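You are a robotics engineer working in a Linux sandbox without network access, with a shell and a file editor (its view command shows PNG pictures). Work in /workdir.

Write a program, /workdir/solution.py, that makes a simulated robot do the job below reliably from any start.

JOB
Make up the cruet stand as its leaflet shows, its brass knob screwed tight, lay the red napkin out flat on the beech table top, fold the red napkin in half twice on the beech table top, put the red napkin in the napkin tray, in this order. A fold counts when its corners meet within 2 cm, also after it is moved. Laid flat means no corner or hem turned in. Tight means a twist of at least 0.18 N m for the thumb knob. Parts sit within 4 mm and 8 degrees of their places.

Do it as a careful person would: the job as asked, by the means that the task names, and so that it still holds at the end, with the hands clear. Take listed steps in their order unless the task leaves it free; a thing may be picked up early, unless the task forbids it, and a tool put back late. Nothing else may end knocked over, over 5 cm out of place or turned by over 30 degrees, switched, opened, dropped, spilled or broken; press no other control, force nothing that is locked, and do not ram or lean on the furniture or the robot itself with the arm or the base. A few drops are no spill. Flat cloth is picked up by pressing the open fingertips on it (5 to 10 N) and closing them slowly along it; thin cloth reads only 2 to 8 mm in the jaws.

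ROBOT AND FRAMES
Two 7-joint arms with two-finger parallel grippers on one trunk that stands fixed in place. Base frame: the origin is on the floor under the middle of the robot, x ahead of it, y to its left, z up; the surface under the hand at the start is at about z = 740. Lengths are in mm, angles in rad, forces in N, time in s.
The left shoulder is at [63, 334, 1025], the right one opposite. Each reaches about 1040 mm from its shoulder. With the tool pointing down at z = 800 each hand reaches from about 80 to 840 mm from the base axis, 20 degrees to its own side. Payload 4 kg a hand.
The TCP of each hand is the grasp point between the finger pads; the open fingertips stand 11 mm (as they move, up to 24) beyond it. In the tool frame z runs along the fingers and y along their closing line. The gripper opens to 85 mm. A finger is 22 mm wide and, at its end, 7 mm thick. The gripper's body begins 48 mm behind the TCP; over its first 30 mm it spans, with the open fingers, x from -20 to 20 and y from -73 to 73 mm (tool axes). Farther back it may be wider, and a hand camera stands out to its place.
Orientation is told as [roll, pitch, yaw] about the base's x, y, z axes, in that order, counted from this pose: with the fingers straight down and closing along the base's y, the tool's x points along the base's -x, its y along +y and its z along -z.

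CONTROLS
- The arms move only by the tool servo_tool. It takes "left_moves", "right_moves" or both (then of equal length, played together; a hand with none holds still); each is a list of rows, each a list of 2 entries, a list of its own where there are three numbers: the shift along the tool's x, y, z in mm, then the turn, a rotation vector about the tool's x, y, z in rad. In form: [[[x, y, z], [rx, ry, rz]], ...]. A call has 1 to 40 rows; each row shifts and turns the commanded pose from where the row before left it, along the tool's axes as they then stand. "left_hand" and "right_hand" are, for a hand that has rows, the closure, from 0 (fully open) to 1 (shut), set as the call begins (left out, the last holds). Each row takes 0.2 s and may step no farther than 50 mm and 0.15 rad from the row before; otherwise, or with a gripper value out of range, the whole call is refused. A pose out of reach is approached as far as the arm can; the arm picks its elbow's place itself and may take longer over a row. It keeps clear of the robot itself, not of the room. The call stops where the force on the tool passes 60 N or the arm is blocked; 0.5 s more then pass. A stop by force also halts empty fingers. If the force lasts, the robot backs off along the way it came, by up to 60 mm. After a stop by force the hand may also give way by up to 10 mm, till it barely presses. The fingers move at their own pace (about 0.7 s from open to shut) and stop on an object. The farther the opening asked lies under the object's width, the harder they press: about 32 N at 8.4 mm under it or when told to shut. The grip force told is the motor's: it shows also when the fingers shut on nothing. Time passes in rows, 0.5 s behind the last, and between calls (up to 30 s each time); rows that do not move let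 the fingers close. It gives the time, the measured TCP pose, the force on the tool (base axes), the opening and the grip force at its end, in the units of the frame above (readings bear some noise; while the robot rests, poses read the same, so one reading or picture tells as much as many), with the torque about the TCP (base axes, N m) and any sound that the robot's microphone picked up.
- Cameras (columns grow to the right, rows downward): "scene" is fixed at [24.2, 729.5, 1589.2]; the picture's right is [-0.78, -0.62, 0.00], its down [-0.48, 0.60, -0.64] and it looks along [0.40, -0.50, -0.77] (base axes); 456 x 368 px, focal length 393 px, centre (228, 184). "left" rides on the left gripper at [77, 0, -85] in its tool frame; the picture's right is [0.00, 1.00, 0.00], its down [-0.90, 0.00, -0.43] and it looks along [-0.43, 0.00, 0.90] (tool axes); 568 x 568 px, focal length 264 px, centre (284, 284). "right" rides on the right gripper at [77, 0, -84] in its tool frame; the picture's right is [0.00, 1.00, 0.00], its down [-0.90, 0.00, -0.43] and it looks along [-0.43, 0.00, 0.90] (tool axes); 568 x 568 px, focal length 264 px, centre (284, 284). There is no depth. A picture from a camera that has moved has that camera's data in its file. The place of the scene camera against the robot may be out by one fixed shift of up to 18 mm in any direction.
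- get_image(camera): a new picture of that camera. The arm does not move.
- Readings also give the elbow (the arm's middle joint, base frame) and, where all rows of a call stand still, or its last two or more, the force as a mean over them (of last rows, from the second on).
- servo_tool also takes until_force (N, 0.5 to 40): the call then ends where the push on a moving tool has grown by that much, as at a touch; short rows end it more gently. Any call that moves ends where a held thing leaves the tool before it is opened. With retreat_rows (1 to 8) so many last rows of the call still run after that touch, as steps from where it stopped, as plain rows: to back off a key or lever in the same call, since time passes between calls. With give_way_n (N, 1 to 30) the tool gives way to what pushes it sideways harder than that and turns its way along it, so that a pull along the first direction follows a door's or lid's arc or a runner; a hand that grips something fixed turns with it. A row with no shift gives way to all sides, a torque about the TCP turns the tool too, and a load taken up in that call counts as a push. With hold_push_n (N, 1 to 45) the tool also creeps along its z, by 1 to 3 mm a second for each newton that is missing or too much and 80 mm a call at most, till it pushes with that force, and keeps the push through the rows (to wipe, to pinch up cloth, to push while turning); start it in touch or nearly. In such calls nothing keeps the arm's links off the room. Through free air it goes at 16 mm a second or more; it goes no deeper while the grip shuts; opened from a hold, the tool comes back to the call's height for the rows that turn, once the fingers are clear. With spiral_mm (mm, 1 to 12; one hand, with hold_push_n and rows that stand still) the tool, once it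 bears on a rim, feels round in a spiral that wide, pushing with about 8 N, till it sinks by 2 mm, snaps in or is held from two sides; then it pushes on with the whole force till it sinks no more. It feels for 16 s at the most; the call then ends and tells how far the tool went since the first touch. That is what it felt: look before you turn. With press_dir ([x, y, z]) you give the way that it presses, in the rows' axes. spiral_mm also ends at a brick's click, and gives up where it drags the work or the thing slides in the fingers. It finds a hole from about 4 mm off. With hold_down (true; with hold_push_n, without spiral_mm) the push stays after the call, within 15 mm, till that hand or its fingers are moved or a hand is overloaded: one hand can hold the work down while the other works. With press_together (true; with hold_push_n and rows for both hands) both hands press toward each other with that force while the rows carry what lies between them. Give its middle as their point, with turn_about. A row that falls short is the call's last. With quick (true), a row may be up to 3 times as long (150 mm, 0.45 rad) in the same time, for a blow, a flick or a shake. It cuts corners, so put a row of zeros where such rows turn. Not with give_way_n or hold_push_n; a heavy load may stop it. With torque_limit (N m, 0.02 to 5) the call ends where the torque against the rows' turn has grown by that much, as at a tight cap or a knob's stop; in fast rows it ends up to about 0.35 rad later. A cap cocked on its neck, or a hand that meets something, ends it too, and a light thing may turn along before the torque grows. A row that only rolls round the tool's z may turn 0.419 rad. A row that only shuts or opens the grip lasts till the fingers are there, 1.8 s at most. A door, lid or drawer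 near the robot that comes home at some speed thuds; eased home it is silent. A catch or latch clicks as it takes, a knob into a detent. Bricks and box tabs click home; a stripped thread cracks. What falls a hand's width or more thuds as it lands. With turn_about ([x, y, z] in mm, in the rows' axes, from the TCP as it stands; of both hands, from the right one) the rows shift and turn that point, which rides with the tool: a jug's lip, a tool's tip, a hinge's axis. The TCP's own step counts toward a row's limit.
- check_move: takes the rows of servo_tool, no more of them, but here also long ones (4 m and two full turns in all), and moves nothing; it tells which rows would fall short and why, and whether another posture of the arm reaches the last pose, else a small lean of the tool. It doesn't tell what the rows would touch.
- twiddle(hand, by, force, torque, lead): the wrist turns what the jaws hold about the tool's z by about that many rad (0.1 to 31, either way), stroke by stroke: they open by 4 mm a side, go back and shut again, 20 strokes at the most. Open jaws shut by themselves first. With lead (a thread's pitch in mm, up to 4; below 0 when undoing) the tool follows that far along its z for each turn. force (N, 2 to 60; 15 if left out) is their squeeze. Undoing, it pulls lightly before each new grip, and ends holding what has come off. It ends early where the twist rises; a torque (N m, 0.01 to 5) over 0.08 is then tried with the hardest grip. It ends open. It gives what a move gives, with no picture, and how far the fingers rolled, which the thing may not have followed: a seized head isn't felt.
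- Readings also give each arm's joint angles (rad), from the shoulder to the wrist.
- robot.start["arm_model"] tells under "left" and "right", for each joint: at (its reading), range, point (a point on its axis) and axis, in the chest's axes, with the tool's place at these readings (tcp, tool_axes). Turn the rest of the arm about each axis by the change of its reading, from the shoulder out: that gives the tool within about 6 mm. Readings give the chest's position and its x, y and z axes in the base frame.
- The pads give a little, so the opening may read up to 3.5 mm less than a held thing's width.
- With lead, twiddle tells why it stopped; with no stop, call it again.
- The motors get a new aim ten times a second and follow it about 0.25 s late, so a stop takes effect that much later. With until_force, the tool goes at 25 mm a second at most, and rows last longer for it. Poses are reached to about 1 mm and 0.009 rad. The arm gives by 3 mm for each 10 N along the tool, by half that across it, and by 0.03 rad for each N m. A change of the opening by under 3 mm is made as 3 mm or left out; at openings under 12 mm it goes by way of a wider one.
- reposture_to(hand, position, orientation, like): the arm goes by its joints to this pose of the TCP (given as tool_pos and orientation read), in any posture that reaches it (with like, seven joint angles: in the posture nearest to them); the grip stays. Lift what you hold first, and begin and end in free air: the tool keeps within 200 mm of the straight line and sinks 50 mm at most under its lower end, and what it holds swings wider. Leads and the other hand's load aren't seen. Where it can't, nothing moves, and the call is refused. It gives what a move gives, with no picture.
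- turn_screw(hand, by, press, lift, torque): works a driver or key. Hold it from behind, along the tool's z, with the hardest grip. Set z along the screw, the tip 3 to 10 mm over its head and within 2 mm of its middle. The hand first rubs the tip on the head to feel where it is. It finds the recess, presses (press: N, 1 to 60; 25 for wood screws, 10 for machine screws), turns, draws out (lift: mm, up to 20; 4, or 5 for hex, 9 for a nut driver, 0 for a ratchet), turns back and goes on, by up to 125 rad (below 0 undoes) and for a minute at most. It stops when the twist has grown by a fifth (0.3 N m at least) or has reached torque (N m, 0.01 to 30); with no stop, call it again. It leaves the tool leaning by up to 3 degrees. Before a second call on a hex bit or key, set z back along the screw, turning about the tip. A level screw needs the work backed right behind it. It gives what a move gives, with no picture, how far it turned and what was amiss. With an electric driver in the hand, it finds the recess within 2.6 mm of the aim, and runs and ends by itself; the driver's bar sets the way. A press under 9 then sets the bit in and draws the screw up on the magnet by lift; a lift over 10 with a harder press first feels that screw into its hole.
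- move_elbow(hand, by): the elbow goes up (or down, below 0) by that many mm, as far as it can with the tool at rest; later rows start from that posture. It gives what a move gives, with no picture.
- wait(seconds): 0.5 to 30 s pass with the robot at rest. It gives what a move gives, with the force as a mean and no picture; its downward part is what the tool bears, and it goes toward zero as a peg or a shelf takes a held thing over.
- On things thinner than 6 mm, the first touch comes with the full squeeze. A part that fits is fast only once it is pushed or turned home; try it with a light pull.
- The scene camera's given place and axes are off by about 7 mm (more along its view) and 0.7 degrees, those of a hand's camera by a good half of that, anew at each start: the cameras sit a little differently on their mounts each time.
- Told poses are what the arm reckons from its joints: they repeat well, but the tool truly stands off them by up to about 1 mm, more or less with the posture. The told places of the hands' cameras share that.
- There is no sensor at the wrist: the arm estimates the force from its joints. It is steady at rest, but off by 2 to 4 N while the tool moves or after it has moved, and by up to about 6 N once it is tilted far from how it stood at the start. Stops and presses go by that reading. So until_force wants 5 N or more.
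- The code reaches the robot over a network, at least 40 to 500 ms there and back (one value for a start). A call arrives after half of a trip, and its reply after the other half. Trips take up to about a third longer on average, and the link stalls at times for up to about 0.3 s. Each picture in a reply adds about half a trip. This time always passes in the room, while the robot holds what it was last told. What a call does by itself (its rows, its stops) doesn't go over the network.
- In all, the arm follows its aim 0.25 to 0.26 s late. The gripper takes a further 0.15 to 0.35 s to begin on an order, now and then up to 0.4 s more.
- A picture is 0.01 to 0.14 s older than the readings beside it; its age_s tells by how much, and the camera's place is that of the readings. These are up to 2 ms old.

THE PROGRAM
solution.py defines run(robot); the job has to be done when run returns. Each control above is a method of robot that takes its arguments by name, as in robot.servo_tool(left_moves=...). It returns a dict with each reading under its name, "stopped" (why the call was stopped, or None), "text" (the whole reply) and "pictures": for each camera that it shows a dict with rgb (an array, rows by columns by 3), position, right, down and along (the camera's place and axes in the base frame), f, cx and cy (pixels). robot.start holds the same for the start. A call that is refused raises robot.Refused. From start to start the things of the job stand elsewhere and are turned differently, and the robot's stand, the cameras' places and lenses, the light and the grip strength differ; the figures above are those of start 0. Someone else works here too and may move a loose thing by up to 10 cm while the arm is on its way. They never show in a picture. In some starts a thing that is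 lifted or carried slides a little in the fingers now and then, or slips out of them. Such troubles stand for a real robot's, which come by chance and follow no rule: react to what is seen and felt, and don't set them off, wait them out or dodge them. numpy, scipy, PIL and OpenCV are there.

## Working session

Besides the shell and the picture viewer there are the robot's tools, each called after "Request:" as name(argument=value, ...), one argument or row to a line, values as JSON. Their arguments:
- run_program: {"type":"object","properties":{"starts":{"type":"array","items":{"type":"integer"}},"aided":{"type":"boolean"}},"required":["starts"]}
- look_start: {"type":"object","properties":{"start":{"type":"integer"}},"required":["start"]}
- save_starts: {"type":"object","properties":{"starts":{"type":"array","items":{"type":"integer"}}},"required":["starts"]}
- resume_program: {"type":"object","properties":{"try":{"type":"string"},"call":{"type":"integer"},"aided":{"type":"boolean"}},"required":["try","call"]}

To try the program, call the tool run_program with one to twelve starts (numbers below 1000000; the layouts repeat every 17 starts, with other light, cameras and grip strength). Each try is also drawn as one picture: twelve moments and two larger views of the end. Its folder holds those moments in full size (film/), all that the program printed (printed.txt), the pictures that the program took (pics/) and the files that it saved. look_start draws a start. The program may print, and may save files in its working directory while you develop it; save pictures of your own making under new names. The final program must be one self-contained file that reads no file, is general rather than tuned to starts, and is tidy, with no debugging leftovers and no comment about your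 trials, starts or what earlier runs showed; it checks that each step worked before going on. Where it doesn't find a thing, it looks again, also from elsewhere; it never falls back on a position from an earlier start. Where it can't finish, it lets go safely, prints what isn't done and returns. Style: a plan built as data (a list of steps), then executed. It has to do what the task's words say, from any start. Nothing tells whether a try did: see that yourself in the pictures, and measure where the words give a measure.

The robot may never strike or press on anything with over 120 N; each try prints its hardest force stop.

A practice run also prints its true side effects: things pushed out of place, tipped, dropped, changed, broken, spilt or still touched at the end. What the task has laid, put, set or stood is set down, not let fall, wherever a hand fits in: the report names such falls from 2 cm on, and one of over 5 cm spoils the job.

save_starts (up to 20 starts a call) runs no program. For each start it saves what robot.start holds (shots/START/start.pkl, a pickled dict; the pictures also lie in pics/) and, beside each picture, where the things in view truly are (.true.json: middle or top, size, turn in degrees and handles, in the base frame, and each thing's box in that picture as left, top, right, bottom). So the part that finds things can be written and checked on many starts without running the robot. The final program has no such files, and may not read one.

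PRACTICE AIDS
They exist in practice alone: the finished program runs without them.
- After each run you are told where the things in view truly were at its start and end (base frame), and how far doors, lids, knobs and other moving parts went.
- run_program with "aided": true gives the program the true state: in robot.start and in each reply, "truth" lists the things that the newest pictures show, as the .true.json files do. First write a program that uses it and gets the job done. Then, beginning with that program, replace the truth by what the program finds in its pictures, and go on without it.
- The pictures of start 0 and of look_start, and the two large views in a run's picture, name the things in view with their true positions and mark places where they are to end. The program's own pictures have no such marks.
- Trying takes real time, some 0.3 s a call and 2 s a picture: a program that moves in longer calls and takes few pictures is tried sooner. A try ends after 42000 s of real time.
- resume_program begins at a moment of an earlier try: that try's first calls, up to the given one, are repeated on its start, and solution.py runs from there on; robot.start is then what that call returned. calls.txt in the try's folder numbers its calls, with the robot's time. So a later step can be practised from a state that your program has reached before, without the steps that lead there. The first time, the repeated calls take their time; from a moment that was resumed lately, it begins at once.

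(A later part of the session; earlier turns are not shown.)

```bash
cd /workdir; cat src/g_napkin.py; cat exp/fl.py; cat exp/i3.py exp/i2.py exp/nd.py
```

```text
# ---------------------------------------------------------------- handling the napkin

SIDES = {"left": 1, "right": -1}
INSET, BITE, TAB, LIFT, LEAN = 21.0, 44.0, 41.0, 4.0, 0.55


def tips_at(point, axes, opening=0.0):
    """The pose that puts the fingertips at a point."""
    return np.asarray(point, float) - axes[:, 2] * tip_reach(opening), axes


def stance(anchors, outward, axes, inner, outer, height=0.0, tilt=0.0):
    """Poses and opening that put the pads so far outward of {hand: anchor}, the outer finger raised by a tilt."""
    opening, lean = outer - inner, turn(across(outward) * -tilt)
    offset = outward * (inner + opening / 2 * np.cos(tilt)) + UP * (height + (opening / 2 + 7) * abs(np.sin(tilt)))
    return {h: tips_at(point + offset, lean @ axes[h], opening) for h, point in anchors.items()}, opening


def crosswise(points, way):
    """The direction from the right hand's point to the left one's, and the one square to it that is nearest to `way`."""
    line = unit(at(points["left"] - points["right"], 0))
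    return line, across(line) * np.sign(across(line) @ way)


class Napkin:
    """Spreading, folding and stowing the napkin."""

    def __init__(self, place):
        self.place, self.body = place, place.body
        self.spot, self.close_together = None, True

    def tips(self, hand):
        position, axes = self.body.pose(hand)
        return position + axes[:, 2] * tip_reach(self.body.width(hand))

    def reaching(self, hand, point, axes, opening=0.0):
        """The pose with the fingertips at a point, leaned as far as it takes to reach there."""
        axes = self.body.leaning(hand, tips_at(point, axes, opening)[0], axes, 0.985)
        return tips_at(point, axes, opening)

    def lead(self, points, axes, opening=0.0, step=20.0, **options):
        """Move the fingertips of one hand or both straight to {hand: point}."""
        return self.body.move({h: self.reaching(h, p, axes[h], opening) for h, p in points.items()}, step, **options)

    def hover(self, poses, opening):
        """Bring the hands, from their own sides, to poses just above the cloth."""
        body, middle = self.body, np.mean([p for p, _ in poses.values()], 0)
        for hand, (position, axes) in sorted(poses.items(), reverse=True):
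            self.place.travel(hand, at(position + 50 * unit(position - middle), CLEAR), axes, opening=opening)
        body.move({h: self.reaching(h, at(p, TABLE + 70), r) for h, (p, r) in poses.items()}, opening=dict.fromkeys(poses, opening))
        body.move(poses, step=30)
        for hand, pose in poses.items():
            body.settle(hand, *pose, 1.0)

    def assume(self, poses, opening, step=45.0):
        self.body.move(poses, step, opening=dict.fromkeys(poses, opening))

    def bear(self, stances, force):
        """Press down on the cloth in the first stance, and keep pressing while the fingers go through the others."""
        body = self.body
        for (last, _), (poses, opening) in zip([stances[0], *stances], stances):
            rows = 7 if poses is last else 3
            body.play({h: [(at(p, body.aim[h][0][2] + min(p[2] - last[h][0][2], 0)), r)] * rows for h, (p, r) in poses.items()},
                      dict.fromkeys(poses, opening), hold_push_n=force)
            body.aim.update({hand: body.pose(hand) for hand in poses})
            DEV(self, f"w{opening:.0f}", 2)

    def scoop(self, edges, outward, axes, layers, bite=BITE):
        """Take all layers at {hand: point of an edge}: one finger pins them, the other pushes the edge into a ridge."""
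        body, edges = self.body, {h: at(p, TABLE + 7 + 2 * layers) for h, p in edges.items()}
        stances = [stance(edges, outward, axes, -bite, w - bite, tilt=-0.75 * max(layers, 2) / (w + 7))
                   for w in np.linspace(bite + 5, 22, round((bite - 10) / 8.5))]
        self.hover(*stances[0])
        self.bear(stances, 7)
        poses, opening = stance({h: at(p, self.tips(h)[2] + LIFT) for h, p in edges.items()}, outward, axes, -bite, 22 - bite)
        for _ in range(2):
            body.move({h: (body.aim[h][0] + p - body.pose(h)[0], r) for h, (p, r) in poses.items()})
        DEV(self, "lifted", 2)
        for opening in (13, 0):
            body.move({h: (body.aim[h][0] - 4.5 * outward, None) for h in poses}, 1.5, opening=dict.fromkeys(poses, opening))

    def pinch(self, points, closing, axes):
        """Gather the cloth at {hand: point} between the fingertips."""
        poses, opening = stance({h: at(p, TABLE + 9) for h, p in points.items()}, closing, axes, -24, 24)
        self.hover(poses, opening)
        self.bear([(poses, opening), (poses, 0)], 6.5)
        self.squeeze(poses)

    def squeeze(self, hands):
        """Fingers that met thin cloth may rest on it lightly: ease them and shut again till they press."""
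        body = self.body
        for _ in range(3):
            light = [hand for hand in hands if body.now[hand + "_grip_force"] < 16]
            for opening in (5, 0) if light else ():
                body.play({hand: [body.aim[hand]] for hand in light}, dict.fromkeys(light, opening))

    def release(self, hands, outward, level):
        """Let go of a scooped edge, then pin the cloth with one finger and stroke its ridge flat with the other."""
        held, axes = {h: at(self.tips(h), level) for h in hands}, {h: self.body.aim[h][1] for h in hands}
        for *shape, step in ((-15, 15, 9, 0, 4), (-15, 15, 26, 0, 20), (-38, 12, 26, 0, 8), (-38, 12, 4, 0.36, 20)):
            self.assume(*stance(held, outward, axes, *shape), step)
        strokes = ((12, 0.36), (12, 0.25), (7, 0.125), (2, 0), (12, 0), (22, 0), (32, 0))
        self.bear([stance(held, outward, axes, -38, outer, tilt=tilt) for outer, tilt in strokes], 6)
        self.assume(*stance(held, outward, axes, -38, 32, 70))

    def facing(self, line):
        """Tool axes for two hands side by side along a line from the right one to the left."""
        return {"left": down(bearing(-line if self.close_together else line)), "right": down(bearing(line))}

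    def spread(self, points, line, step=25.0, lean=0.0):
        """Bring the fingertips to {hand: point} on a line; hands one behind the other lean to their own sides."""
        splay = 0.13 * abs(line[0]) * (apart(*points.values()) < 200)
        axes = {h: turn(lean * line - [SIDES[h] * splay, 0, 0]) @ r for h, r in self.facing(line).items()}
        self.lead(points, axes, step=step)

    def carry(self, middle, line, span, height, step=25.0, lean=0.0):
        self.spread({h: at(middle + s * span / 2 * line, height) for h, s in SIDES.items()}, line, step, lean)

    def take_end(self, cloth, outward, layers, insets):
        """Scoop up the end that faces `outward` by its corners."""
        side = across(outward) * np.sign(across(outward).sum())
        corners = {h: cloth.corner(outward, s * side) for h, s in SIDES.items()}
        line, outward = crosswise(corners, outward)
        grips = {h: cloth.edge(corners[h] - s * insets[h] * line - 25 * outward, outward) for h, s in SIDES.items()}
        self.scoop(grips, outward, self.facing(line), layers)
        return line

    def halve(self, cloth, goal, way):
        """Lift the napkin by its middle stripe and draw it down along `way`, so that its hems end at `goal`."""
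        side = across(way)
        middles = {h: (cloth.corner(way, s * side) + cloth.corner(-way, s * side)) / 2 for h, s in SIDES.items()}
        line = unit(middles["left"] - middles["right"])
        points = {h: cloth.on_stripe(middles[h] - s * 28 * line, line) for h, s in SIDES.items()}
        print("middles", middles, points)
        self.pinch(points, across(line), self.facing(line))
        DEV(self, "scooped")
        middle, span, hang = np.mean(list(points.values()), 0), apart(*points.values()), SIDE / 2 - 20
        self.carry(middle, line, span, TABLE + hang + 20)
        DEV(self, "up")
        for along, height in ((-50, hang + 20), (40, hang - 14), (hang - 22, 26), (hang - 10, 16)):
            self.carry(goal + along * way, side, span, TABLE + height, 20)
            DEV(self, f"a{along}")
        self.carry(goal + hang * way, side, span, TABLE + 14, lean=LEAN)
        DEV(self, "down")
        self.assume(self.body.aim, 24)
        DEV(self, "opened")
        self.carry(goal + (hang + 30) * way, side, span, TABLE + 50, 12, LEAN)
        self.carry(goal + (hang + 20) * way, side, span, TABLE + 110)

    def fold(self, cloth, way, layers, insets, shift):
        """Take the napkin by one end and carry that along `way` onto the other end."""
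        side, top = across(way) * np.sign(across(way).sum()), TABLE + 2 * layers
        goals = {h: cloth.corner(way, s * side) for h, s in SIDES.items()}
        first_line = self.take_end(cloth, -way, layers, insets)
        DEV(self, "scooped")
        held = [self.tips(hand) for hand in HANDS]
        start, span = np.mean(held, 0), apart(*held)
        line, ahead = crosswise(goals, way)
        end = (goals["left"] + goals["right"] + (insets["right"] - insets["left"]) * line) / 2 - TAB * ahead + shift
        for share, height in ((0.08, 28), (0.5, 0.43 * apart(start, end)), (0.8, 66)):
            self.carry(start + share * (end - start), unit(first_line + share * (line - first_line)), span, top + height)
        for hand, sign in SIDES.items():
            corner = Cloth([self.place.look(hand)], goals[hand], 130, top).corner(ahead, sign * line)
            print("again", hand, corner.round(1), (corner - goals[hand]).round(1))
            if apart(corner, goals[hand]) < 25:
                goals[hand] = corner
        DEV(self, "above")
        line, ahead = crosswise(goals, way)
        end = (goals["left"] + goals["right"] + (insets["right"] - insets["left"]) * line) / 2 - TAB * ahead + shift
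        self.carry(end - 14 * ahead, line, span, top + 36)
        self.carry(end, line, span, top + 2 * layers + 8, 10)
        DEV(self, "down")
        print("down at call", _n[0])
        self.unhand(ahead, top + 2 * layers, TAB)

    def unhand(self, outward, level, tab):
        """Let go of an upturned edge and brush it down."""
        held, axes = {h: at(self.tips(h), level) for h in HANDS}, {h: self.body.aim[h][1] for h in HANDS}
        for inner, height, step in ((-6, 4, 4), (4, 4, 4), (14, 11, 4), (tab - 14, 12, 5), (tab - 4, 3, 4)):
            self.assume(*stance(held, outward, axes, inner, inner + 36, height), step)
            DEV(self, f"u{inner:.0f}_{height}", 1 if height == 3 else 2)
        self.bear([stance(held, outward, axes, inner, inner + 36)], 8)
        DEV(self, "pressed")
        self.assume(*stance(held, outward, axes, inner, inner + 36, 60))

    def part(self):
        """Raise both hands off the cloth and draw each to its own side."""
        body = self.body
        here = {hand: body.aim[hand][0] for hand in HANDS}
        if apart(*here.values()) < 330:
            away = unit(at(here["left"] - here["right"], 0))
            for rise, spread in ((CLEAR + 20, 20 * away), (CLEAR + 60, 40 * away + [0, 110, 0])):
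                goals = {h: at(here[h] + s * spread, max(here[h][2], rise)) for h, s in SIDES.items()}
                body.move({h: (p, body.leaning(h, p, body.aim[h][1], 0.985)) for h, p in goals.items()})

    def survey(self):
        """Look down on the work spot with the right hand, the left one out of the way."""
        self.part()
        self.place.park("left")
        return Cloth([self.place.view_from("right", at(self.spot, 1040), TOOL_DOWN)], self.spot)

    def stow(self, cloth, tray):
        """Draw the folded napkin by its spine over the tray's rim, low, so that its layers stay together."""
        outward, axes = np.array([0.0, -1.0, 0.0]), {"right": TOOL_DOWN}
        self.scoop({"right": cloth.edge(cloth.middle, outward)}, outward, axes, 4, 66)
        DEV(self, "scooped")
        start = self.tips("right")
        for point in (start + [0, -25, 30], at(tray + [0, 160, 0], 800), at(tray + [0, 50, 0], 805),
                      at(tray + [0, -25, 0], 790), at(tray + [0, -35, 0], 757)):
            self.lead({"right": point}, axes)
            DEV(self, "drag")
        self.body.jaws("right", 40)
        self.body.shift("right", 100 * UP)
def choose_spot(self):
    table=self.place.table; cloud=np.vstack([self.tray.cloud(),self.basket.cloud(),self.stand.cloud()[::5],table.leaflet_cloud()[:60]])
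    spots=mesh(max(table.front+180,480)+np.arange(0,30,10),self.tray.middle[1]+np.arange(300,440,5),LYING).reshape(-1,3)
    room=(np.abs(spots[:,None,:2]-cloud[None,:,:2])-[30,0]).max(2).min(1)
    self.spot=spots[np.argmax(np.minimum(room,215)-0.15*np.abs(spots[:,1]))]; print('spot',self.spot,room.max())
def level_grip(self,hand,point,closing,yaw=None):
    """Tool axes that close along a level direction, leaned about it as far as it takes to reach a point."""
    arm=self.body.arms[hand]; out=across(closing)*np.sign(across(closing)@(point-arm.shoulder))
    axes=down(bearing(out) if yaw is None else yaw)
    for lean in np.arange(0,0.8,0.04):
        r=turn(np.cross(out,UP)*lean)@axes
        if arm.stretch(*tips_at(point+50*UP,r))<0.98: break
    return r
def draw_out(self):
    body,place,hand=self.body,self.place,'right'
    mid=self.basket.middle; yaw=bearing(mid-body.arms[hand].shoulder)
    view=place.view_from(hand,at(mid-110*heading(yaw),930),down(yaw,0.25))
    basket=self.basket=find_box([view],BASKET,place.table)
    heap=Cloth([view],basket.middle,170,763)
    signs=min(itertools.product((1,-1),repeat=2),key=lambda s:apart(basket.point(BASKET.half*s,0),self.spot+[-150,100,0]))
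    corner,closing=basket.point(BASKET.half*signs,BASKET.floor),basket.axes[:,1]
    spots=heap.plane[::3,::3].reshape(-1,3)
    spots=spots[np.all([heap.covers(spots+k*closing) for k in (-20,0,20)],0)]
    axes=level_grip(self,hand,corner,closing); rim=basket.cloud()
    for point in spots[np.argsort(np.linalg.norm(spots-corner,axis=1))]:
        point=at(point,BASKET.floor+11*abs(axes[2,0]))
        if basket.outside_by(point)<-12 and clearance(*tips_at(point,axes,36),36,rim)>7: break
    print('grasp',basket.local(point).round(),'basket err',(basket.middle-thing(body,'linen basket')['centre']).round(),'lean',axes[2,0].round(2))
    poses={hand:tips_at(point+9*UP,axes,36)}
    place.travel(hand,*poses[hand],opening=36); body.move(poses,step=25); body.settle(hand,*poses[hand],1.0)
    self.bear([(poses,36),(poses,0)],6.5); self.squeeze(poses); print('w',body.width(hand))
    goal=self.spot+[-135,165,0]; way=unit(at(goal-point,0))
    end=turn(UP*wrap(2*(bearing(way)-bearing(closing)))/2)@down(bearing(axes[:,1])-np.pi/2)
    self.lead({hand:at(point,815)},{hand:axes})
    self.lead({hand:at(point+120*way,815)},{hand:end})
    self.lead({hand:at(goal-100*way,775)},{hand:end}); self.lead({hand:at(goal,750)},{hand:end})
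    body.jaws(hand,40); body.shift(hand,80*UP)
Napkin.choose_spot=choose_spot

def take(self,points):
    """Pinch the cloth at two points; gives the line from the right hand to the left one."""
    points=dict(zip(HANDS,sorted(points,key=lambda p:-p[1])))
    line=unit(at(points['left']-points['right'],0)); self.close_together=False
    self.pinch(points,across(line),self.facing(line)); print('   widths',[(self.body.width(h),self.body.now[h+'_grip_force']) for h in HANDS])
    return line
def lay(self,cloth,points):
    body=self.body; line=take(self,points); X,Y=np.eye(3)[:2]
    middle,span=np.mean(points,0),apart(*points)
    way=X*np.sign(-across(line)@(middle-cloth.middle))
    self.carry(middle,line,span-10,TABLE+110)
    high=self.spot+0*X
    self.carry(high,Y,span-10,TABLE+335,30)
    wide={h:self.reaching(h,at(high+s*205*Y,TABLE+335),self.facing(Y)[h]) for h,s in SIDES.items()}
    for _ in range(3):
        body.move(wide,step=10,until_force=5)
        before,span=span,apart(self.tips('left'),self.tips('right')); print('   span',round(span),[body.width(h) for h in HANDS])
        if min(body.width(h) for h in HANDS)<0.8: raise Failed('slipped')
        if _ and span-before<15: break
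    DEV(self,'taut')
    span-=8; hang=SIDE-25 if span<330 else 235
    end=self.spot+way*(SIDE/2-24)
    for back,height in ((hang+25,hang+25),(hang-5,hang-25),(0.45*hang,0.3*hang),(40,22),(0,9)):
        self.carry(end-back*way,Y,span,TABLE+height,20)
    poses={h:body.aim[h] for h in HANDS}
    self.bear([(poses,0),(poses,48)],5)
    body.move({h:(body.aim[h][0]+70*UP,None) for h in HANDS})
def inward(peak,by=30): return peak.point+by*peak.inward
def marks(cl):
    P=cl.peaks(); print('   peaks',[(p.point[:2].astype(int).tolist(),round(p.likeness,2)) for p in P]); return [p.point for p in P]
def run(robot):
    nk,b=napkin(robot); cl=nk.survey(); marks(cl)
    pair=max(itertools.combinations(cl.peaks(),2),key=lambda p:apart(p[0].point,p[1].point))
    lay(nk,cl,[inward(p) for p in pair]); cl=nk.survey(); shot(nk,cl,'pass1',marks(cl))
def choose_spot(self):
    self.spot=np.array([self.place.table.front+175,self.tray.middle[1]+118+235,LYING])
def level_grip(self,hand,point,closing,yaw=None):
    """Tool axes that close along a level direction, leaned about it as far as it takes to reach a point."""
    arm=self.body.arms[hand]; out=across(closing)*np.sign(across(closing)@(point-arm.shoulder))
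    axes=down(bearing(out) if yaw is None else yaw)
    for lean in np.arange(0,0.8,0.04):
        r=turn(np.cross(out,UP)*lean)@axes
        if arm.stretch(*tips_at(point+50*UP,r))<0.98: break
    return r
def draw_out(self):
    body,place,hand=self.body,self.place,'right'
    mid=self.basket.middle; yaw=bearing(mid-body.arms[hand].shoulder)
    view=place.view_from(hand,at(mid-110*heading(yaw),930),down(yaw,0.25))
    basket=self.basket=find_box([view],BASKET,place.table)
    heap=Cloth([view],basket.middle,170,763)
    signs=min(itertools.product((1,-1),repeat=2),key=lambda s:apart(basket.point(BASKET.half*s,0),self.spot+[-150,100,0]))
    corner,closing=basket.point(BASKET.half*signs,BASKET.floor),basket.axes[:,1]
    spots=heap.plane[::3,::3].reshape(-1,3)
    spots=spots[np.all([heap.covers(spots+k*closing) for k in (-20,0,20)],0)]
    axes=level_grip(self,hand,corner,closing); rim=basket.cloud()
    for point in spots[np.argsort(np.linalg.norm(spots-corner,axis=1))]:
        point=at(point,BASKET.floor+11*abs(axes[2,0]))
        if basket.outside_by(point)<-12 and clearance(*tips_at(point,axes,36),36,rim)>7: break
    print('grasp',basket.local(point).round(),'basket err',(basket.middle-thing(body,'linen basket')['centre']).round(),'lean',axes[2,0].round(2))
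    poses={hand:tips_at(point+9*UP,axes,36)}
    place.travel(hand,*poses[hand],opening=36); body.move(poses,step=25); body.settle(hand,*poses[hand],1.0)
    snap(body,'in','right')
    self.bear([(poses,36),(poses,0)],6.5); print('w',body.width(hand))
    goal=self.spot+[-135,165,0]; way=unit(at(goal-point,0))
    end=turn(UP*wrap(2*(bearing(way)-bearing(closing)))/2)@down(bearing(axes[:,1])-np.pi/2)
    self.lead({hand:at(point,815)},{hand:axes})
    self.lead({hand:at(point+120*way,815)},{hand:end}); snap(body,'drag','scene')
    self.lead({hand:at(goal-100*way,775)},{hand:end}); self.lead({hand:at(goal,750)},{hand:end})
    body.jaws(hand,40); body.shift(hand,80*UP)
Napkin.choose_spot=choose_spot
def run(robot):
    nk,b=napkin(robot); draw_out(nk); shot(nk,nk.survey(),'out')
# dev: napkin part from a cached cruet state
import types
def napkin(robot,boxes=True):
    w=Workplace(robot); st=_pickle.load(open(f'/workdir/runs/087_start{S}/state.pkl','rb'))
    for h,(m,be) in st['eyes'].items(): w.eyes[h].mount,w.eyes[h].beech=m,be
    w.table=Table.__new__(Table); w.table.__dict__.update(st['table'])
    nk=Napkin(w); nk.stand=Stand(*st['stand'])
    f=f'/workdir/exp/boxes{S}.pkl'
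    if _os.path.exists(f):
        nk.tray,nk.basket=[Box(k,*a) for k,a in zip((TRAY,BASKET),_pickle.load(open(f,'rb')))]; nk.choose_spot()
    return nk,w.body
def shot(nk,cl,name,marks=(),half=250):
    b=nk.body; v=cl.views[-1]; c=nk.spot; g=(np.arange(520)-259.5)*half/260
    P=mesh(c[0]-g,c[1]-g,cl.level); px=v.project(P).astype(np.float32)
    im=cv2.remap(np.ascontiguousarray(b.now['pictures'][[h for h in HANDS if h in b.now['pictures']][0]]['rgb']),px[...,0],px[...,1],cv2.INTER_CUBIC)
    uv=lambda k:(int(260+(c[1]-k[1])*260/half),int(260+(c[0]-k[0])*260/half))
    C=corners(b)
    for i,k in enumerate(C): cv2.circle(im,uv(k),3,(0,255,255),-1); cv2.putText(im,str(i),(uv(k)[0]+4,uv(k)[1]-4),0,.5,(0,255,255),1)
    for k in marks: cv2.drawMarker(im,uv(k),(0,255,0),cv2.MARKER_CROSS,12,1)
    cv2.putText(im,f"{nap(b)['lies_open']} a{cl.area/SIDE**2:.2f}",(4,510),0,.6,(0,255,0),2)
    save(im,name); print(f'{name:8s} call',_n[0],'t',b.now['time_s'],'open',nap(b)['lies_open'],'area',round(cl.area/SIDE**2,3),C.astype(int).tolist())
```

```bash
cd /workdir; cat src/b_vision.py src/d_place.py src/f_boxes.py src/f_cloth.py
```

```text
# ---------------------------------------------------------------- cameras

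TABLE, TABLE_LENGTH = 740.0, 970.0
ENDLESS = 9.0

# Bounds on log brightness, log red/green and log green/blue, each counted from the beech top's.
TINTS = {
    "beech": ((-0.9, 0.6), (-0.07, 0.075), (-0.10, 0.11)),
    "blue": ((-1.0, 0.3), (-0.50, -0.25), (-0.65, -0.37)),
    "grey": ((-0.9, 0.1), (-0.23, -0.07), (-0.37, -0.15)),
    "white": ((-0.7, ENDLESS), (-0.22, -0.02), (-0.33, -0.09)),
    "steel": ((-0.7, ENDLESS), (-0.24, -0.04), (-0.36, -0.12)),
    "black": ((-ENDLESS, -0.5), (-0.35, 0.075), (-0.50, 0.12)),
    "yellow": ((-1.7, ENDLESS), (-0.04, 0.40), (0.25, ENDLESS)),
    "green": ((-2.0, 0.2), (-ENDLESS, -0.12), (-0.08, 0.45)),
    "brown": ((-1.4, -0.2), (0.06, 0.30), (-0.08, 0.32)),
    "tray": ((-1.5, -0.05), (0.055, 0.26), (-0.06, 0.30)),
    "red": ((-ENDLESS, ENDLESS), (0.36, ENDLESS), (-0.50, -0.02)),
    "hole": ((-ENDLESS, -1.15), (-ENDLESS, ENDLESS), (-ENDLESS, ENDLESS)),
}
TINT_SOFTNESS = np.array([0.2, 0.03, 0.06])

# Edges of one open fingertip in the tool frame, each with its brighter side on the right.
FINGER_EDGES = (((11, 44.1, -26), (11, 44.1, 3)), ((11, 49.4, -6), (11, 49.4, -24)),
                ((7, 42.5, 9.2), (-7, 42.5, 9.2)), ((-10.5, 42.5, 1), (-10.5, 42.5, -16)))
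MOUNT_SPREAD = np.array([4.0, 4.0, 7.0, 0.007, 0.007, 0.007])


def pick(image, pixels, outside=0.0):
    """Values of an image at (column, row) positions."""
    return ndimage.map_coordinates(image, [pixels[..., 1], pixels[..., 0]], order=1, cval=outside)


def mesh(xs, ys, z):
    return np.stack(np.broadcast_arrays(np.asarray(xs, float)[:, None], np.asarray(ys, float)[None], float(z)), -1)


def ring(count):
    angles = np.arange(count) * 2 * np.pi / count
    return np.stack([np.cos(angles), np.sin(angles), 0 * angles], 1)


def hand_boxes(opening):
    """The gripper as boxes (lowest corner, highest corner) in the tool frame."""
    gap, tip = opening / 2, tip_reach(opening)
    finger = [((-11, gap, tip - 8), (11, gap + 7.5, tip)), ((-11, gap, tip - 30), (11, gap + 12, tip - 8)),
              ((-14, gap, tip - 48), (14, gap + 22, tip - 30))]
    mirrored = [((low[0], -high[1], low[2]), (high[0], -low[1], high[2])) for low, high in finger]
    wide = 62 + 0.13 * opening
    rest = [((-20, -wide + 14, -48), (20, -gap, tip - 48)), ((-20, gap, -48), (20, wide - 14, tip - 48)),
            ((-20, -wide, -78), (20, wide, -48)), ((-44, -wide, -110), (44, wide, -78)),
            ((-48, -48, -300), (48, 48, -110)), ((40, -26, -125), (100, 26, -70))]
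    return np.array(finger + mirrored + rest, float)


def clearance(position, axes, opening, cloud):
    """The least distance between the gripper in this pose and a cloud of points."""
    boxes, local = hand_boxes(opening), (cloud - position) @ axes
    gaps = np.maximum(np.maximum(boxes[:, :1] - local, local - boxes[:, 1:]), 0)
    return float(np.linalg.norm(gaps, axis=2).min())


def droop(axes, opening):
    """How far the gripper's lowest corner hangs under the TCP."""
    return float(-(hand_boxes(opening) * axes[2]).min(1).sum(1).min())


class Eye:
    """What has been learnt about a hand camera: how it sits on its mount and how it renders beech."""

    def __init__(self):
        self.mount = np.zeros(6)
        self.beech = None


class View:
    """One picture from a hand camera."""

    def __init__(self, picture, eye, tool, opening):
        self.eye, self.tool, self.opening = eye, tool, opening
        self.focal, self.middle = picture["f"], np.array([picture["cx"], picture["cy"]]) - 0.5
        axes = np.array([picture["right"], picture["down"], picture["along"]], float).T
        self.told = np.array(picture["position"], float), Rotation.from_matrix(axes).as_matrix()
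        rgb = np.asarray(picture["rgb"], np.float32)
        self.light = np.log(rgb.mean(2) + 10)
        logs = np.log(cv2.GaussianBlur(rgb, (0, 0), 0.6) + 6)
        self.logs = np.dstack([logs.mean(2), logs[..., 0] - logs[..., 1], logs[..., 1] - logs[..., 2]])
        self.channels = np.array([self.light, 1.5 * self.logs[..., 1], self.logs[..., 2]])
        self.cache = {}

    def camera(self, mount=None):
        mount = self.eye.mount if mount is None else mount
        return self.told[0] + self.told[1] @ mount[:3], self.told[1] @ turn(mount[3:])

    def project(self, points, mount=None):
        position, axes = self.camera(mount)
        local = (points - position) @ axes
        return local[..., :2] / np.maximum(local[..., 2:], 1.0) * self.focal + self.middle

    def from_tool(self, points):
        return self.tool[0] + np.asarray(points, float) @ self.tool[1].T

    def clear(self):
        """1 where the picture is not taken up by the gripper."""
        if "clear" not in self.cache:
            mask = self.cache["clear"] = np.ones(self.light.shape, np.float32)
            for low, high in hand_boxes(self.opening)[:-2]:
                corners = np.array(list(itertools.product(*zip(low - 1.5, high + 1.5))))
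                corners[:, 0] = np.minimum(corners[:, 0], 30)
                pixels = np.clip(self.project(self.from_tool(corners)), -2000, 2000)
                cv2.fillConvexPoly(mask, cv2.convexHull(pixels.astype(np.int32)), 0)
            mask[int(0.8 * len(mask)):] = 0
        return self.cache["clear"]

    def colours(self):
        """Log brightness, red/green and green/blue, counted from the beech top's."""
        if "colours" not in self.cache:
            colours = self.cache["colours"] = self.logs - self.eye.beech
            beech = (np.abs(colours) < [0.9, 0.04, 0.06]).all(2) & (self.clear() > 0)
            if beech.sum() > 5000:
                colours[..., 0] -= np.median(colours[beech, 0])
        return self.cache["colours"]

    def tint(self, name):
        """From -1 where a pixel surely lacks this tint to 1 where it has it; 0 behind the gripper."""
        if name not in self.cache:
            low, high = np.array(TINTS[name]).T
            margin = np.minimum(self.colours() - low, high - self.colours()) / TINT_SOFTNESS
            self.cache[name] = (np.clip(margin.min(2), -1, 1) * self.clear()).astype(np.float32)
        return self.cache[name]

    def tint_at(self, name, points):
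        return pick(self.tint(name), self.project(points))

    def sees(self, points):
        return pick(self.clear(), self.project(points))

    def contour(self, points, tangents, mount=None, coloured=False):
        """An edge in the picture, for fit_edges."""
        image = self.channels if coloured else self.light
        return image, self.project(points, mount), self.project(points + 0.3 * tangents, mount)


def mean_tint(views, name, points):
    seen = sum(view.sees(points) for view in views)
    return sum(view.tint_at(name, points) for view in views) / np.maximum(seen, 1.0)


def right_of(pixels, ahead):
    along = ahead - pixels
    along /= np.maximum(np.linalg.norm(along, axis=-1, keepdims=True), 1e-9)
    return np.stack([-along[..., 1], along[..., 0]], -1)


def find_edges(image, pixels, ahead, reach):
    """The steepest edge near each point of a contour: its place, the normal, and whether it is there at all.

    In a grey image only a rise to the right counts; in a stack of channels any change does."""
    normals, steps = right_of(pixels, ahead), np.arange(-reach - 1.5, reach + 1.6, 0.125)
    lines = pixels[:, None] + normals[:, None] * steps[:, None]

    def slope(channel):
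        profile = sum(pick(channel, lines + side * normals[:, None, ::-1] * [1, -1], np.nan) for side in (-1, 0, 1))
        return np.nan_to_num(ndimage.gaussian_filter1d(profile / 3, 6, axis=1, order=1)[:, 12:-12] * 8)

    rise = slope(image) if image.ndim == 2 else np.linalg.norm([slope(channel) for channel in image], axis=0)
    return pixels + normals * steps[12:-12][rise.argmax(1), None], normals, rise.max(1) > 0.04


def fit_edges(contours, guess, spread, reaches):
    """Parameters that lay contours(parameters) on the pictures' edges, and how many of their points then fit."""
    guess = best = np.array(guess, float)
    for reach in reaches:
        edges = [find_edges(*contour, reach) for contour in contours(best)]

        def gaps(trial):
            return np.concatenate([((contour[1] - place) * normal).sum(1)[found]
                                   for contour, (place, normal, found) in zip(contours(trial), edges)])

        def misses(trial):
            scale = max(reach / 5, 0.5)
            sizes = gaps(trial) / scale
            return np.r_[(trial - guess) / spread, scale * np.sign(sizes) * np.sqrt(np.log1p(sizes ** 2))]

        best = guess + spread * optimize.least_squares(lambda x: misses(guess + spread * x), (best - guess) / spread,
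                                                       ftol=1e-5).x
    return best, int((np.abs(gaps(best)) < 0.8).sum())


def finger_contour(views):
    """The open fingertips as a function of the mount, in the median of these pictures."""
    image, view = np.median([view.light for view in views], 0), views[0]
    lines = [(np.array(a) * [1, side, 1], np.array(b) * [1, side, 1], side)
             for a, b in FINGER_EDGES for side in (1, -1)]
    points = view.from_tool(np.vstack([np.linspace(a, b, 12) for a, b, _ in lines]))
    tangents = np.repeat([unit(b - a) * side for a, b, side in lines], 12, 0) @ view.tool[1].T
    return lambda mount: (image, *view.contour(points, tangents, mount)[1:])


def calibrate(eye, views):
    """Learn a camera's mount from its own fingertips, and its colour of beech, from views of the table."""
    contour = finger_contour(views)
    image = cv2.GaussianBlur(contour(np.zeros(6))[0], (0, 0), 1.2)

    def contrast(mount):
        _, pixels, ahead = contour(mount)
        across = 2 * right_of(pixels, ahead)
        return np.clip(pick(image, pixels + across) - pick(image, pixels - across), -0.4, 0.4).sum()

    sideways, forward = np.arange(-9, 9.1, 1.5), np.arange(-18, 18.1, 3.0)
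    rough = max((np.r_[shift, 0, 0, 0] for shift in itertools.product(sideways, sideways, forward)), key=contrast)
    eye.mount, fitting = fit_edges(lambda mount: [contour(mount)], rough, MOUNT_SPREAD, (5, 3, 2))
    if fitting < 48:
        raise Failed("the camera does not show the fingertips clearly")
    samples = np.vstack([view.logs[20:300:4, 80:-80:4].reshape(-1, 3) for view in views])
    woody = samples[(samples[:, 1] > 0.04) & (samples[:, 1] < 0.3) & (samples[:, 2] > 0.06) & (samples[:, 2] < 0.5)]
    eye.beech = np.median(woody, 0)
    eye.beech = np.median(woody[(np.abs(woody - eye.beech) < [0.5, 0.05, 0.08]).all(1)], 0)


# ---------------------------------------------------------------- the workplace

CLEAR = ROD_TOP + 24
PARKED = {"left": np.array([400.0, 420.0, 1080.0]), "right": np.array([400.0, -420.0, 1080.0])}


class Workplace:
    """The robot at the table: looking, and crossing the table above all that stands on it."""

    def __init__(self, robot):
        self.body = Body(robot)
        self.eyes = {hand: Eye() for hand in HANDS}
        self.table = None

    def look(self, hand):
        picture = self.body.call("get_image", camera=hand)["pictures"][hand]
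        return View(picture, self.eyes[hand], self.body.pose(hand), self.body.width(hand))

    def travel(self, hand, position, axes, level=CLEAR + 14, opening=None, then=()):
        """Rise to a level and cross to above a position; the hand turns only well back from the leaflet."""
        body = self.body
        here, start_axes = body.aim[hand]
        start, end = at(here, max(here[2], level)), at(position, max(position[2], level))

        def kept_back(point):
            limit = self.table.leaflet_foot - 40 + 0.37 * (point[2] - 900) if self.table else np.inf
            return np.r_[min(point[0], limit), point[1:]] if point[2] < 1040 else point

        for point, wanted, crossing in ((start, start_axes, False), (kept_back(start), start_axes, False),
                                        (kept_back(end), axes, True), (end, axes, False)):
            if crossing or np.linalg.norm(point - body.aim[hand][0]) > 1:
                body.go(hand, point, body.leaning(hand, point, wanted, 0.985), unwind=crossing,
                        opening=opening if crossing else None, then=[(position, axes), *then])

    def view_from(self, hand, position, axes):
        self.travel(hand, position, axes, opening=FULL_OPENING)
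        return self.look(hand)

    def lower(self, hand, position, axes, force=10):
        """Go down to a pose, feeling for things in the way."""
        for _ in range(3):
            before = self.body.pose(hand)[0]
            if not self.body.go(hand, position, axes, step=20, until_force=force):
                return
            if np.linalg.norm(self.body.pose(hand)[0] - before) < 6:
                break
        raise Failed(f"something is in the way of the {hand} hand")

    def withdraw(self, hand):
        """Raise an empty hand clear of the table, whatever posture it was left in."""
        position = self.body.aim[hand][0]
        try:
            self.travel(hand, position, self.body.aim[hand][1], CLEAR + 60)
            self.travel(hand, position, TOOL_DOWN, CLEAR + 60, opening=FULL_OPENING)
        except OutOfReach:
            self.body.untangle(hand)

    def park(self, hand):
        self.travel(hand, PARKED[hand], TOOL_DOWN)


# ---------------------------------------------------------------- the napkin tray and the linen basket

class Box:
    """An open box on the table: the middle of its floor, its heading, and its half sizes along and across that."""

    def __init__(self, kind, middle, angle):
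        self.kind, self.middle, self.angle = kind, at(middle, kind.floor), angle
        self.axes = turn(UP * angle)

    def local(self, points):
        return ((points - self.middle) @ self.axes)[..., :2]

    def point(self, local, z):
        return at(self.middle + self.axes[:, :2] @ local, z)

    def outside_by(self, points):
        return (np.abs(self.local(points)) - self.kind.half).max(-1)

    def cloud(self):
        """Points along the rim."""
        corners = np.array([self.point(self.kind.half * s, self.kind.rim) for s in ((1, 1), (-1, 1), (-1, -1), (1, -1))])
        return np.vstack([np.linspace(corners[index - 1], corners[index], 50) for index in range(4)])

    def edges(self, view, like):
        """The silhouette in a view: the foot of each wall that faces the camera, the rim of the others."""
        points, tangents = [], []
        for index, sign in itertools.product((0, 1), (1, -1)):
            facing = sign * like.local(view.camera()[0])[index] > self.kind.half[index]
            reach = self.kind.half[1 - index] - 25
            middle = at(self.middle + sign * self.kind.half[index] * self.axes[:, index], TABLE if facing else self.kind.rim)
            points.append(middle + np.outer(np.linspace(-reach, reach, 14), self.axes[:, 1 - index]))
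            tangents.append(np.tile(self.axes[:, 1 - index], (14, 1)))
        return view.contour(np.vstack(points), np.vstack(tangents), coloured=True)


BoxKind = collections.namedtuple("BoxKind", "name half rim floor tints")
TRAY = BoxKind("napkin tray", np.array([118.0, 118.0]), 768.0, 745.0, ("tray",))
BASKET = BoxKind("linen basket", np.array([85.0, 120.0]), 776.0, 755.0, ("white", "grey", "red"))


def find_box(views, kind, table):
    """Search the right half of the table for a box of this kind."""
    xs, ys = table.front + np.arange(-40, 740, 4.0), table.left + np.arange(-1040, -380, 4.0)
    plane = mesh(xs, ys, kind.rim)
    filled = np.maximum(np.max([mean_tint(views, tint, plane) for tint in kind.tints], 0), 0)
    filled *= (plane[..., 1] > table.left - TABLE_LENGTH) & (plane[..., 0] > table.front)
    beech = np.maximum(mean_tint(views, "beech", plane) - filled, 0)
    patch, tries = mesh(*[np.arange(-192, 193, 4.0)] * 2, 0), []
    for angle in np.radians(np.arange(-90, 90, 3) if np.ptp(kind.half) else np.arange(-45, 45, 3)):
        beyond = Box(kind, [0, 0], angle).outside_by(patch)
        face, border = beyond < 0, (beyond > 6) & (beyond < 26)
        inside = cv2.filter2D((filled - beech).astype(np.float32), -1, face / face.sum(), borderType=cv2.BORDER_CONSTANT)
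        around = cv2.filter2D((beech - filled).astype(np.float32), -1, border / border.sum(), borderType=cv2.BORDER_CONSTANT)
        score = np.sqrt(np.maximum(inside, 0) * np.maximum(around, 0))
        i, j = np.unravel_index(score.argmax(), score.shape)
        tries.append((score[i, j], xs[i], ys[j], angle))
    score, *pose = max(tries)
    if score < 0.15:
        raise Failed(f"the {kind.name} was not found")
    rough = Box(kind, pose, pose[2])
    pose, fitting = fit_edges(lambda x: [Box(kind, x, x[2]).edges(view, rough) for view in views], pose,
                              np.array([20, 20, 0.3]), (7, 4, 2))
    return Box(kind, pose, pose[2])


# ---------------------------------------------------------------- seeing the napkin

SIDE, CELL, LYING = 318.0, 19.7, TABLE + 1
Peak = collections.namedtuple("Peak", "point inward likeness")


def across(way):
    """The level direction to the left of another."""
    return np.cross(UP, unit(at(way, 0)))


def disc(radius):
    return cv2.getStructuringElement(cv2.MORPH_ELLIPSE, (2 * radius + 1,) * 2)


class Cloth:
    """The napkin as some views show it: mapped from straight above, a millimetre to a cell."""

    def __init__(self, views, middle, half=330, level=LYING):
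        self.views, self.level = views, level
        self.origin = at(middle, level) - [half, half, 0]
        self.plane = self.origin + mesh(np.arange(2 * half), np.arange(2 * half), 0)
        red = (mean_tint(views, "red", self.plane) > 0).astype(np.uint8)
        labels, count = ndimage.label(cv2.morphologyEx(red, cv2.MORPH_CLOSE, disc(9)))
        sizes = np.bincount(labels.ravel(), minlength=2)[1:]
        if sizes.max() < 2500:
            raise Failed("the napkin was not found")
        self.mask = ndimage.binary_fill_holes(labels == sizes.argmax() + 1)
        self.area, self.middle = float(self.mask.sum()), self.plane[self.mask].mean(0)
        border = max(cv2.findContours(self.mask.astype(np.uint8), cv2.RETR_EXTERNAL, cv2.CHAIN_APPROX_NONE)[0], key=len)
        self.outline = self.plane[border[:, 0, 1], border[:, 0, 0]]

    def covers(self, points):
        return pick(self.mask.astype(np.float32), (points - self.origin)[..., 1::-1]) > 0.5

    def paleness(self, points):
        """From 0 on the red ground to 1 on a stripe."""
        seen = sum(view.sees(points) for view in self.views)
        redness = sum(pick(view.colours()[..., 1], view.project(points)) * view.sees(points) for view in self.views)
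        return np.clip((0.65 - redness / np.maximum(seen, 1e-3)) / 0.5, 0, 1) * (seen > 0.9) * self.covers(points)

    def on_stripe(self, point, way, reach=24):
        """The nearest point on a stripe that runs about along `way` near a point."""
        offsets = np.arange(-reach, reach + 0.1, 0.5)
        patch = at(point, self.level) + offsets[:, None, None] * across(way) + np.arange(-9, 10)[:, None] * unit(at(way, 0))
        profile = ndimage.gaussian_filter1d(np.median(self.paleness(patch), 1), 5)
        if np.ptp(profile) < 0.2:
            raise Failed("the napkin's middle stripe cannot be made out")
        return at(point, self.level) + offsets[profile.argmax()] * across(way)

    def edge(self, point, way):
        """Where the cloth ends, going from a point on it along `way`."""
        line = at(point, self.level) + np.outer(np.arange(0, 400, 0.5), unit(at(way, 0)))
        return line[np.argmin(self.covers(line))]

    def tip(self, way):
        """The point of the outline that lies farthest along a direction."""
        return self.outline[np.argmax(self.outline @ way)]

    def corner(self, first, second):
        """Where the two edges meet that face these directions; a curled tip does not count."""
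        tip, normals, levels = self.tip(first + second), [], []
        for facing, other in ((first, second), (second, first)):
            lines = tip - np.arange(14, 62, 2)[:, None, None] * other - np.arange(-25, 25, 0.5)[:, None] * facing
            covered = self.covers(lines)
            rim = lines[np.arange(len(lines)), covered.argmax(1)]
            rim = rim[covered.any(1) & ~covered[:, 0] & (sum(view.sees(rim + 4 * facing) for view in self.views) > 0.9)]
            if len(rim) < 10:
                return tip
            slope, level = np.polyfit(rim @ other, rim @ facing, 1)
            normals.append((facing - slope * other)[:2])
            levels.append(level)
        return at(np.linalg.solve(normals, levels), self.level)

    def peaks(self):
        """The jutting points of the outline, each with its likeness to a flat corner of the napkin."""
        line = ndimage.gaussian_filter1d(self.outline, 2, axis=0, mode="wrap")
        before, after = np.roll(line, 30, 0) - line, np.roll(line, -30, 0) - line
        sharpness = (before * after).sum(1) / np.linalg.norm(before, axis=1) / np.linalg.norm(after, axis=1)
        sharpness[~self.covers(line + (before + after) / 3)] = -1
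        peaks = []
        for index in np.flatnonzero((sharpness == ndimage.maximum_filter1d(sharpness, 50, mode="wrap")) & (sharpness > -0.8)):
            ways = [unit(line[(index + 56 * sign) % len(line)] - line[(index + 12 * sign) % len(line)]) for sign in (1, -1)]
            steps = np.arange(6, 74, 2.0)
            patch = line[index] + steps[:, None, None] * ways[0] + steps[:, None] * ways[1]
            pale, likeness = self.paleness(patch), 0.0
            for first, second in itertools.product(np.arange(30, 46, 2), repeat=2):
                stripes = np.add.outer(np.abs(steps - first) < 3, np.abs(steps - second) < 3)
                likeness = max(likeness, np.corrcoef(stripes.ravel(), pale.ravel() + 1e-6 * stripes.ravel())[0, 1])
            likeness *= self.covers(patch).mean() ** 2 * np.clip(2.5 - 3 * abs(ways[0] @ ways[1]), 0, 1)
            peaks.append(Peak(line[index], unit(before[index] + after[index]), likeness))
        return peaks
```

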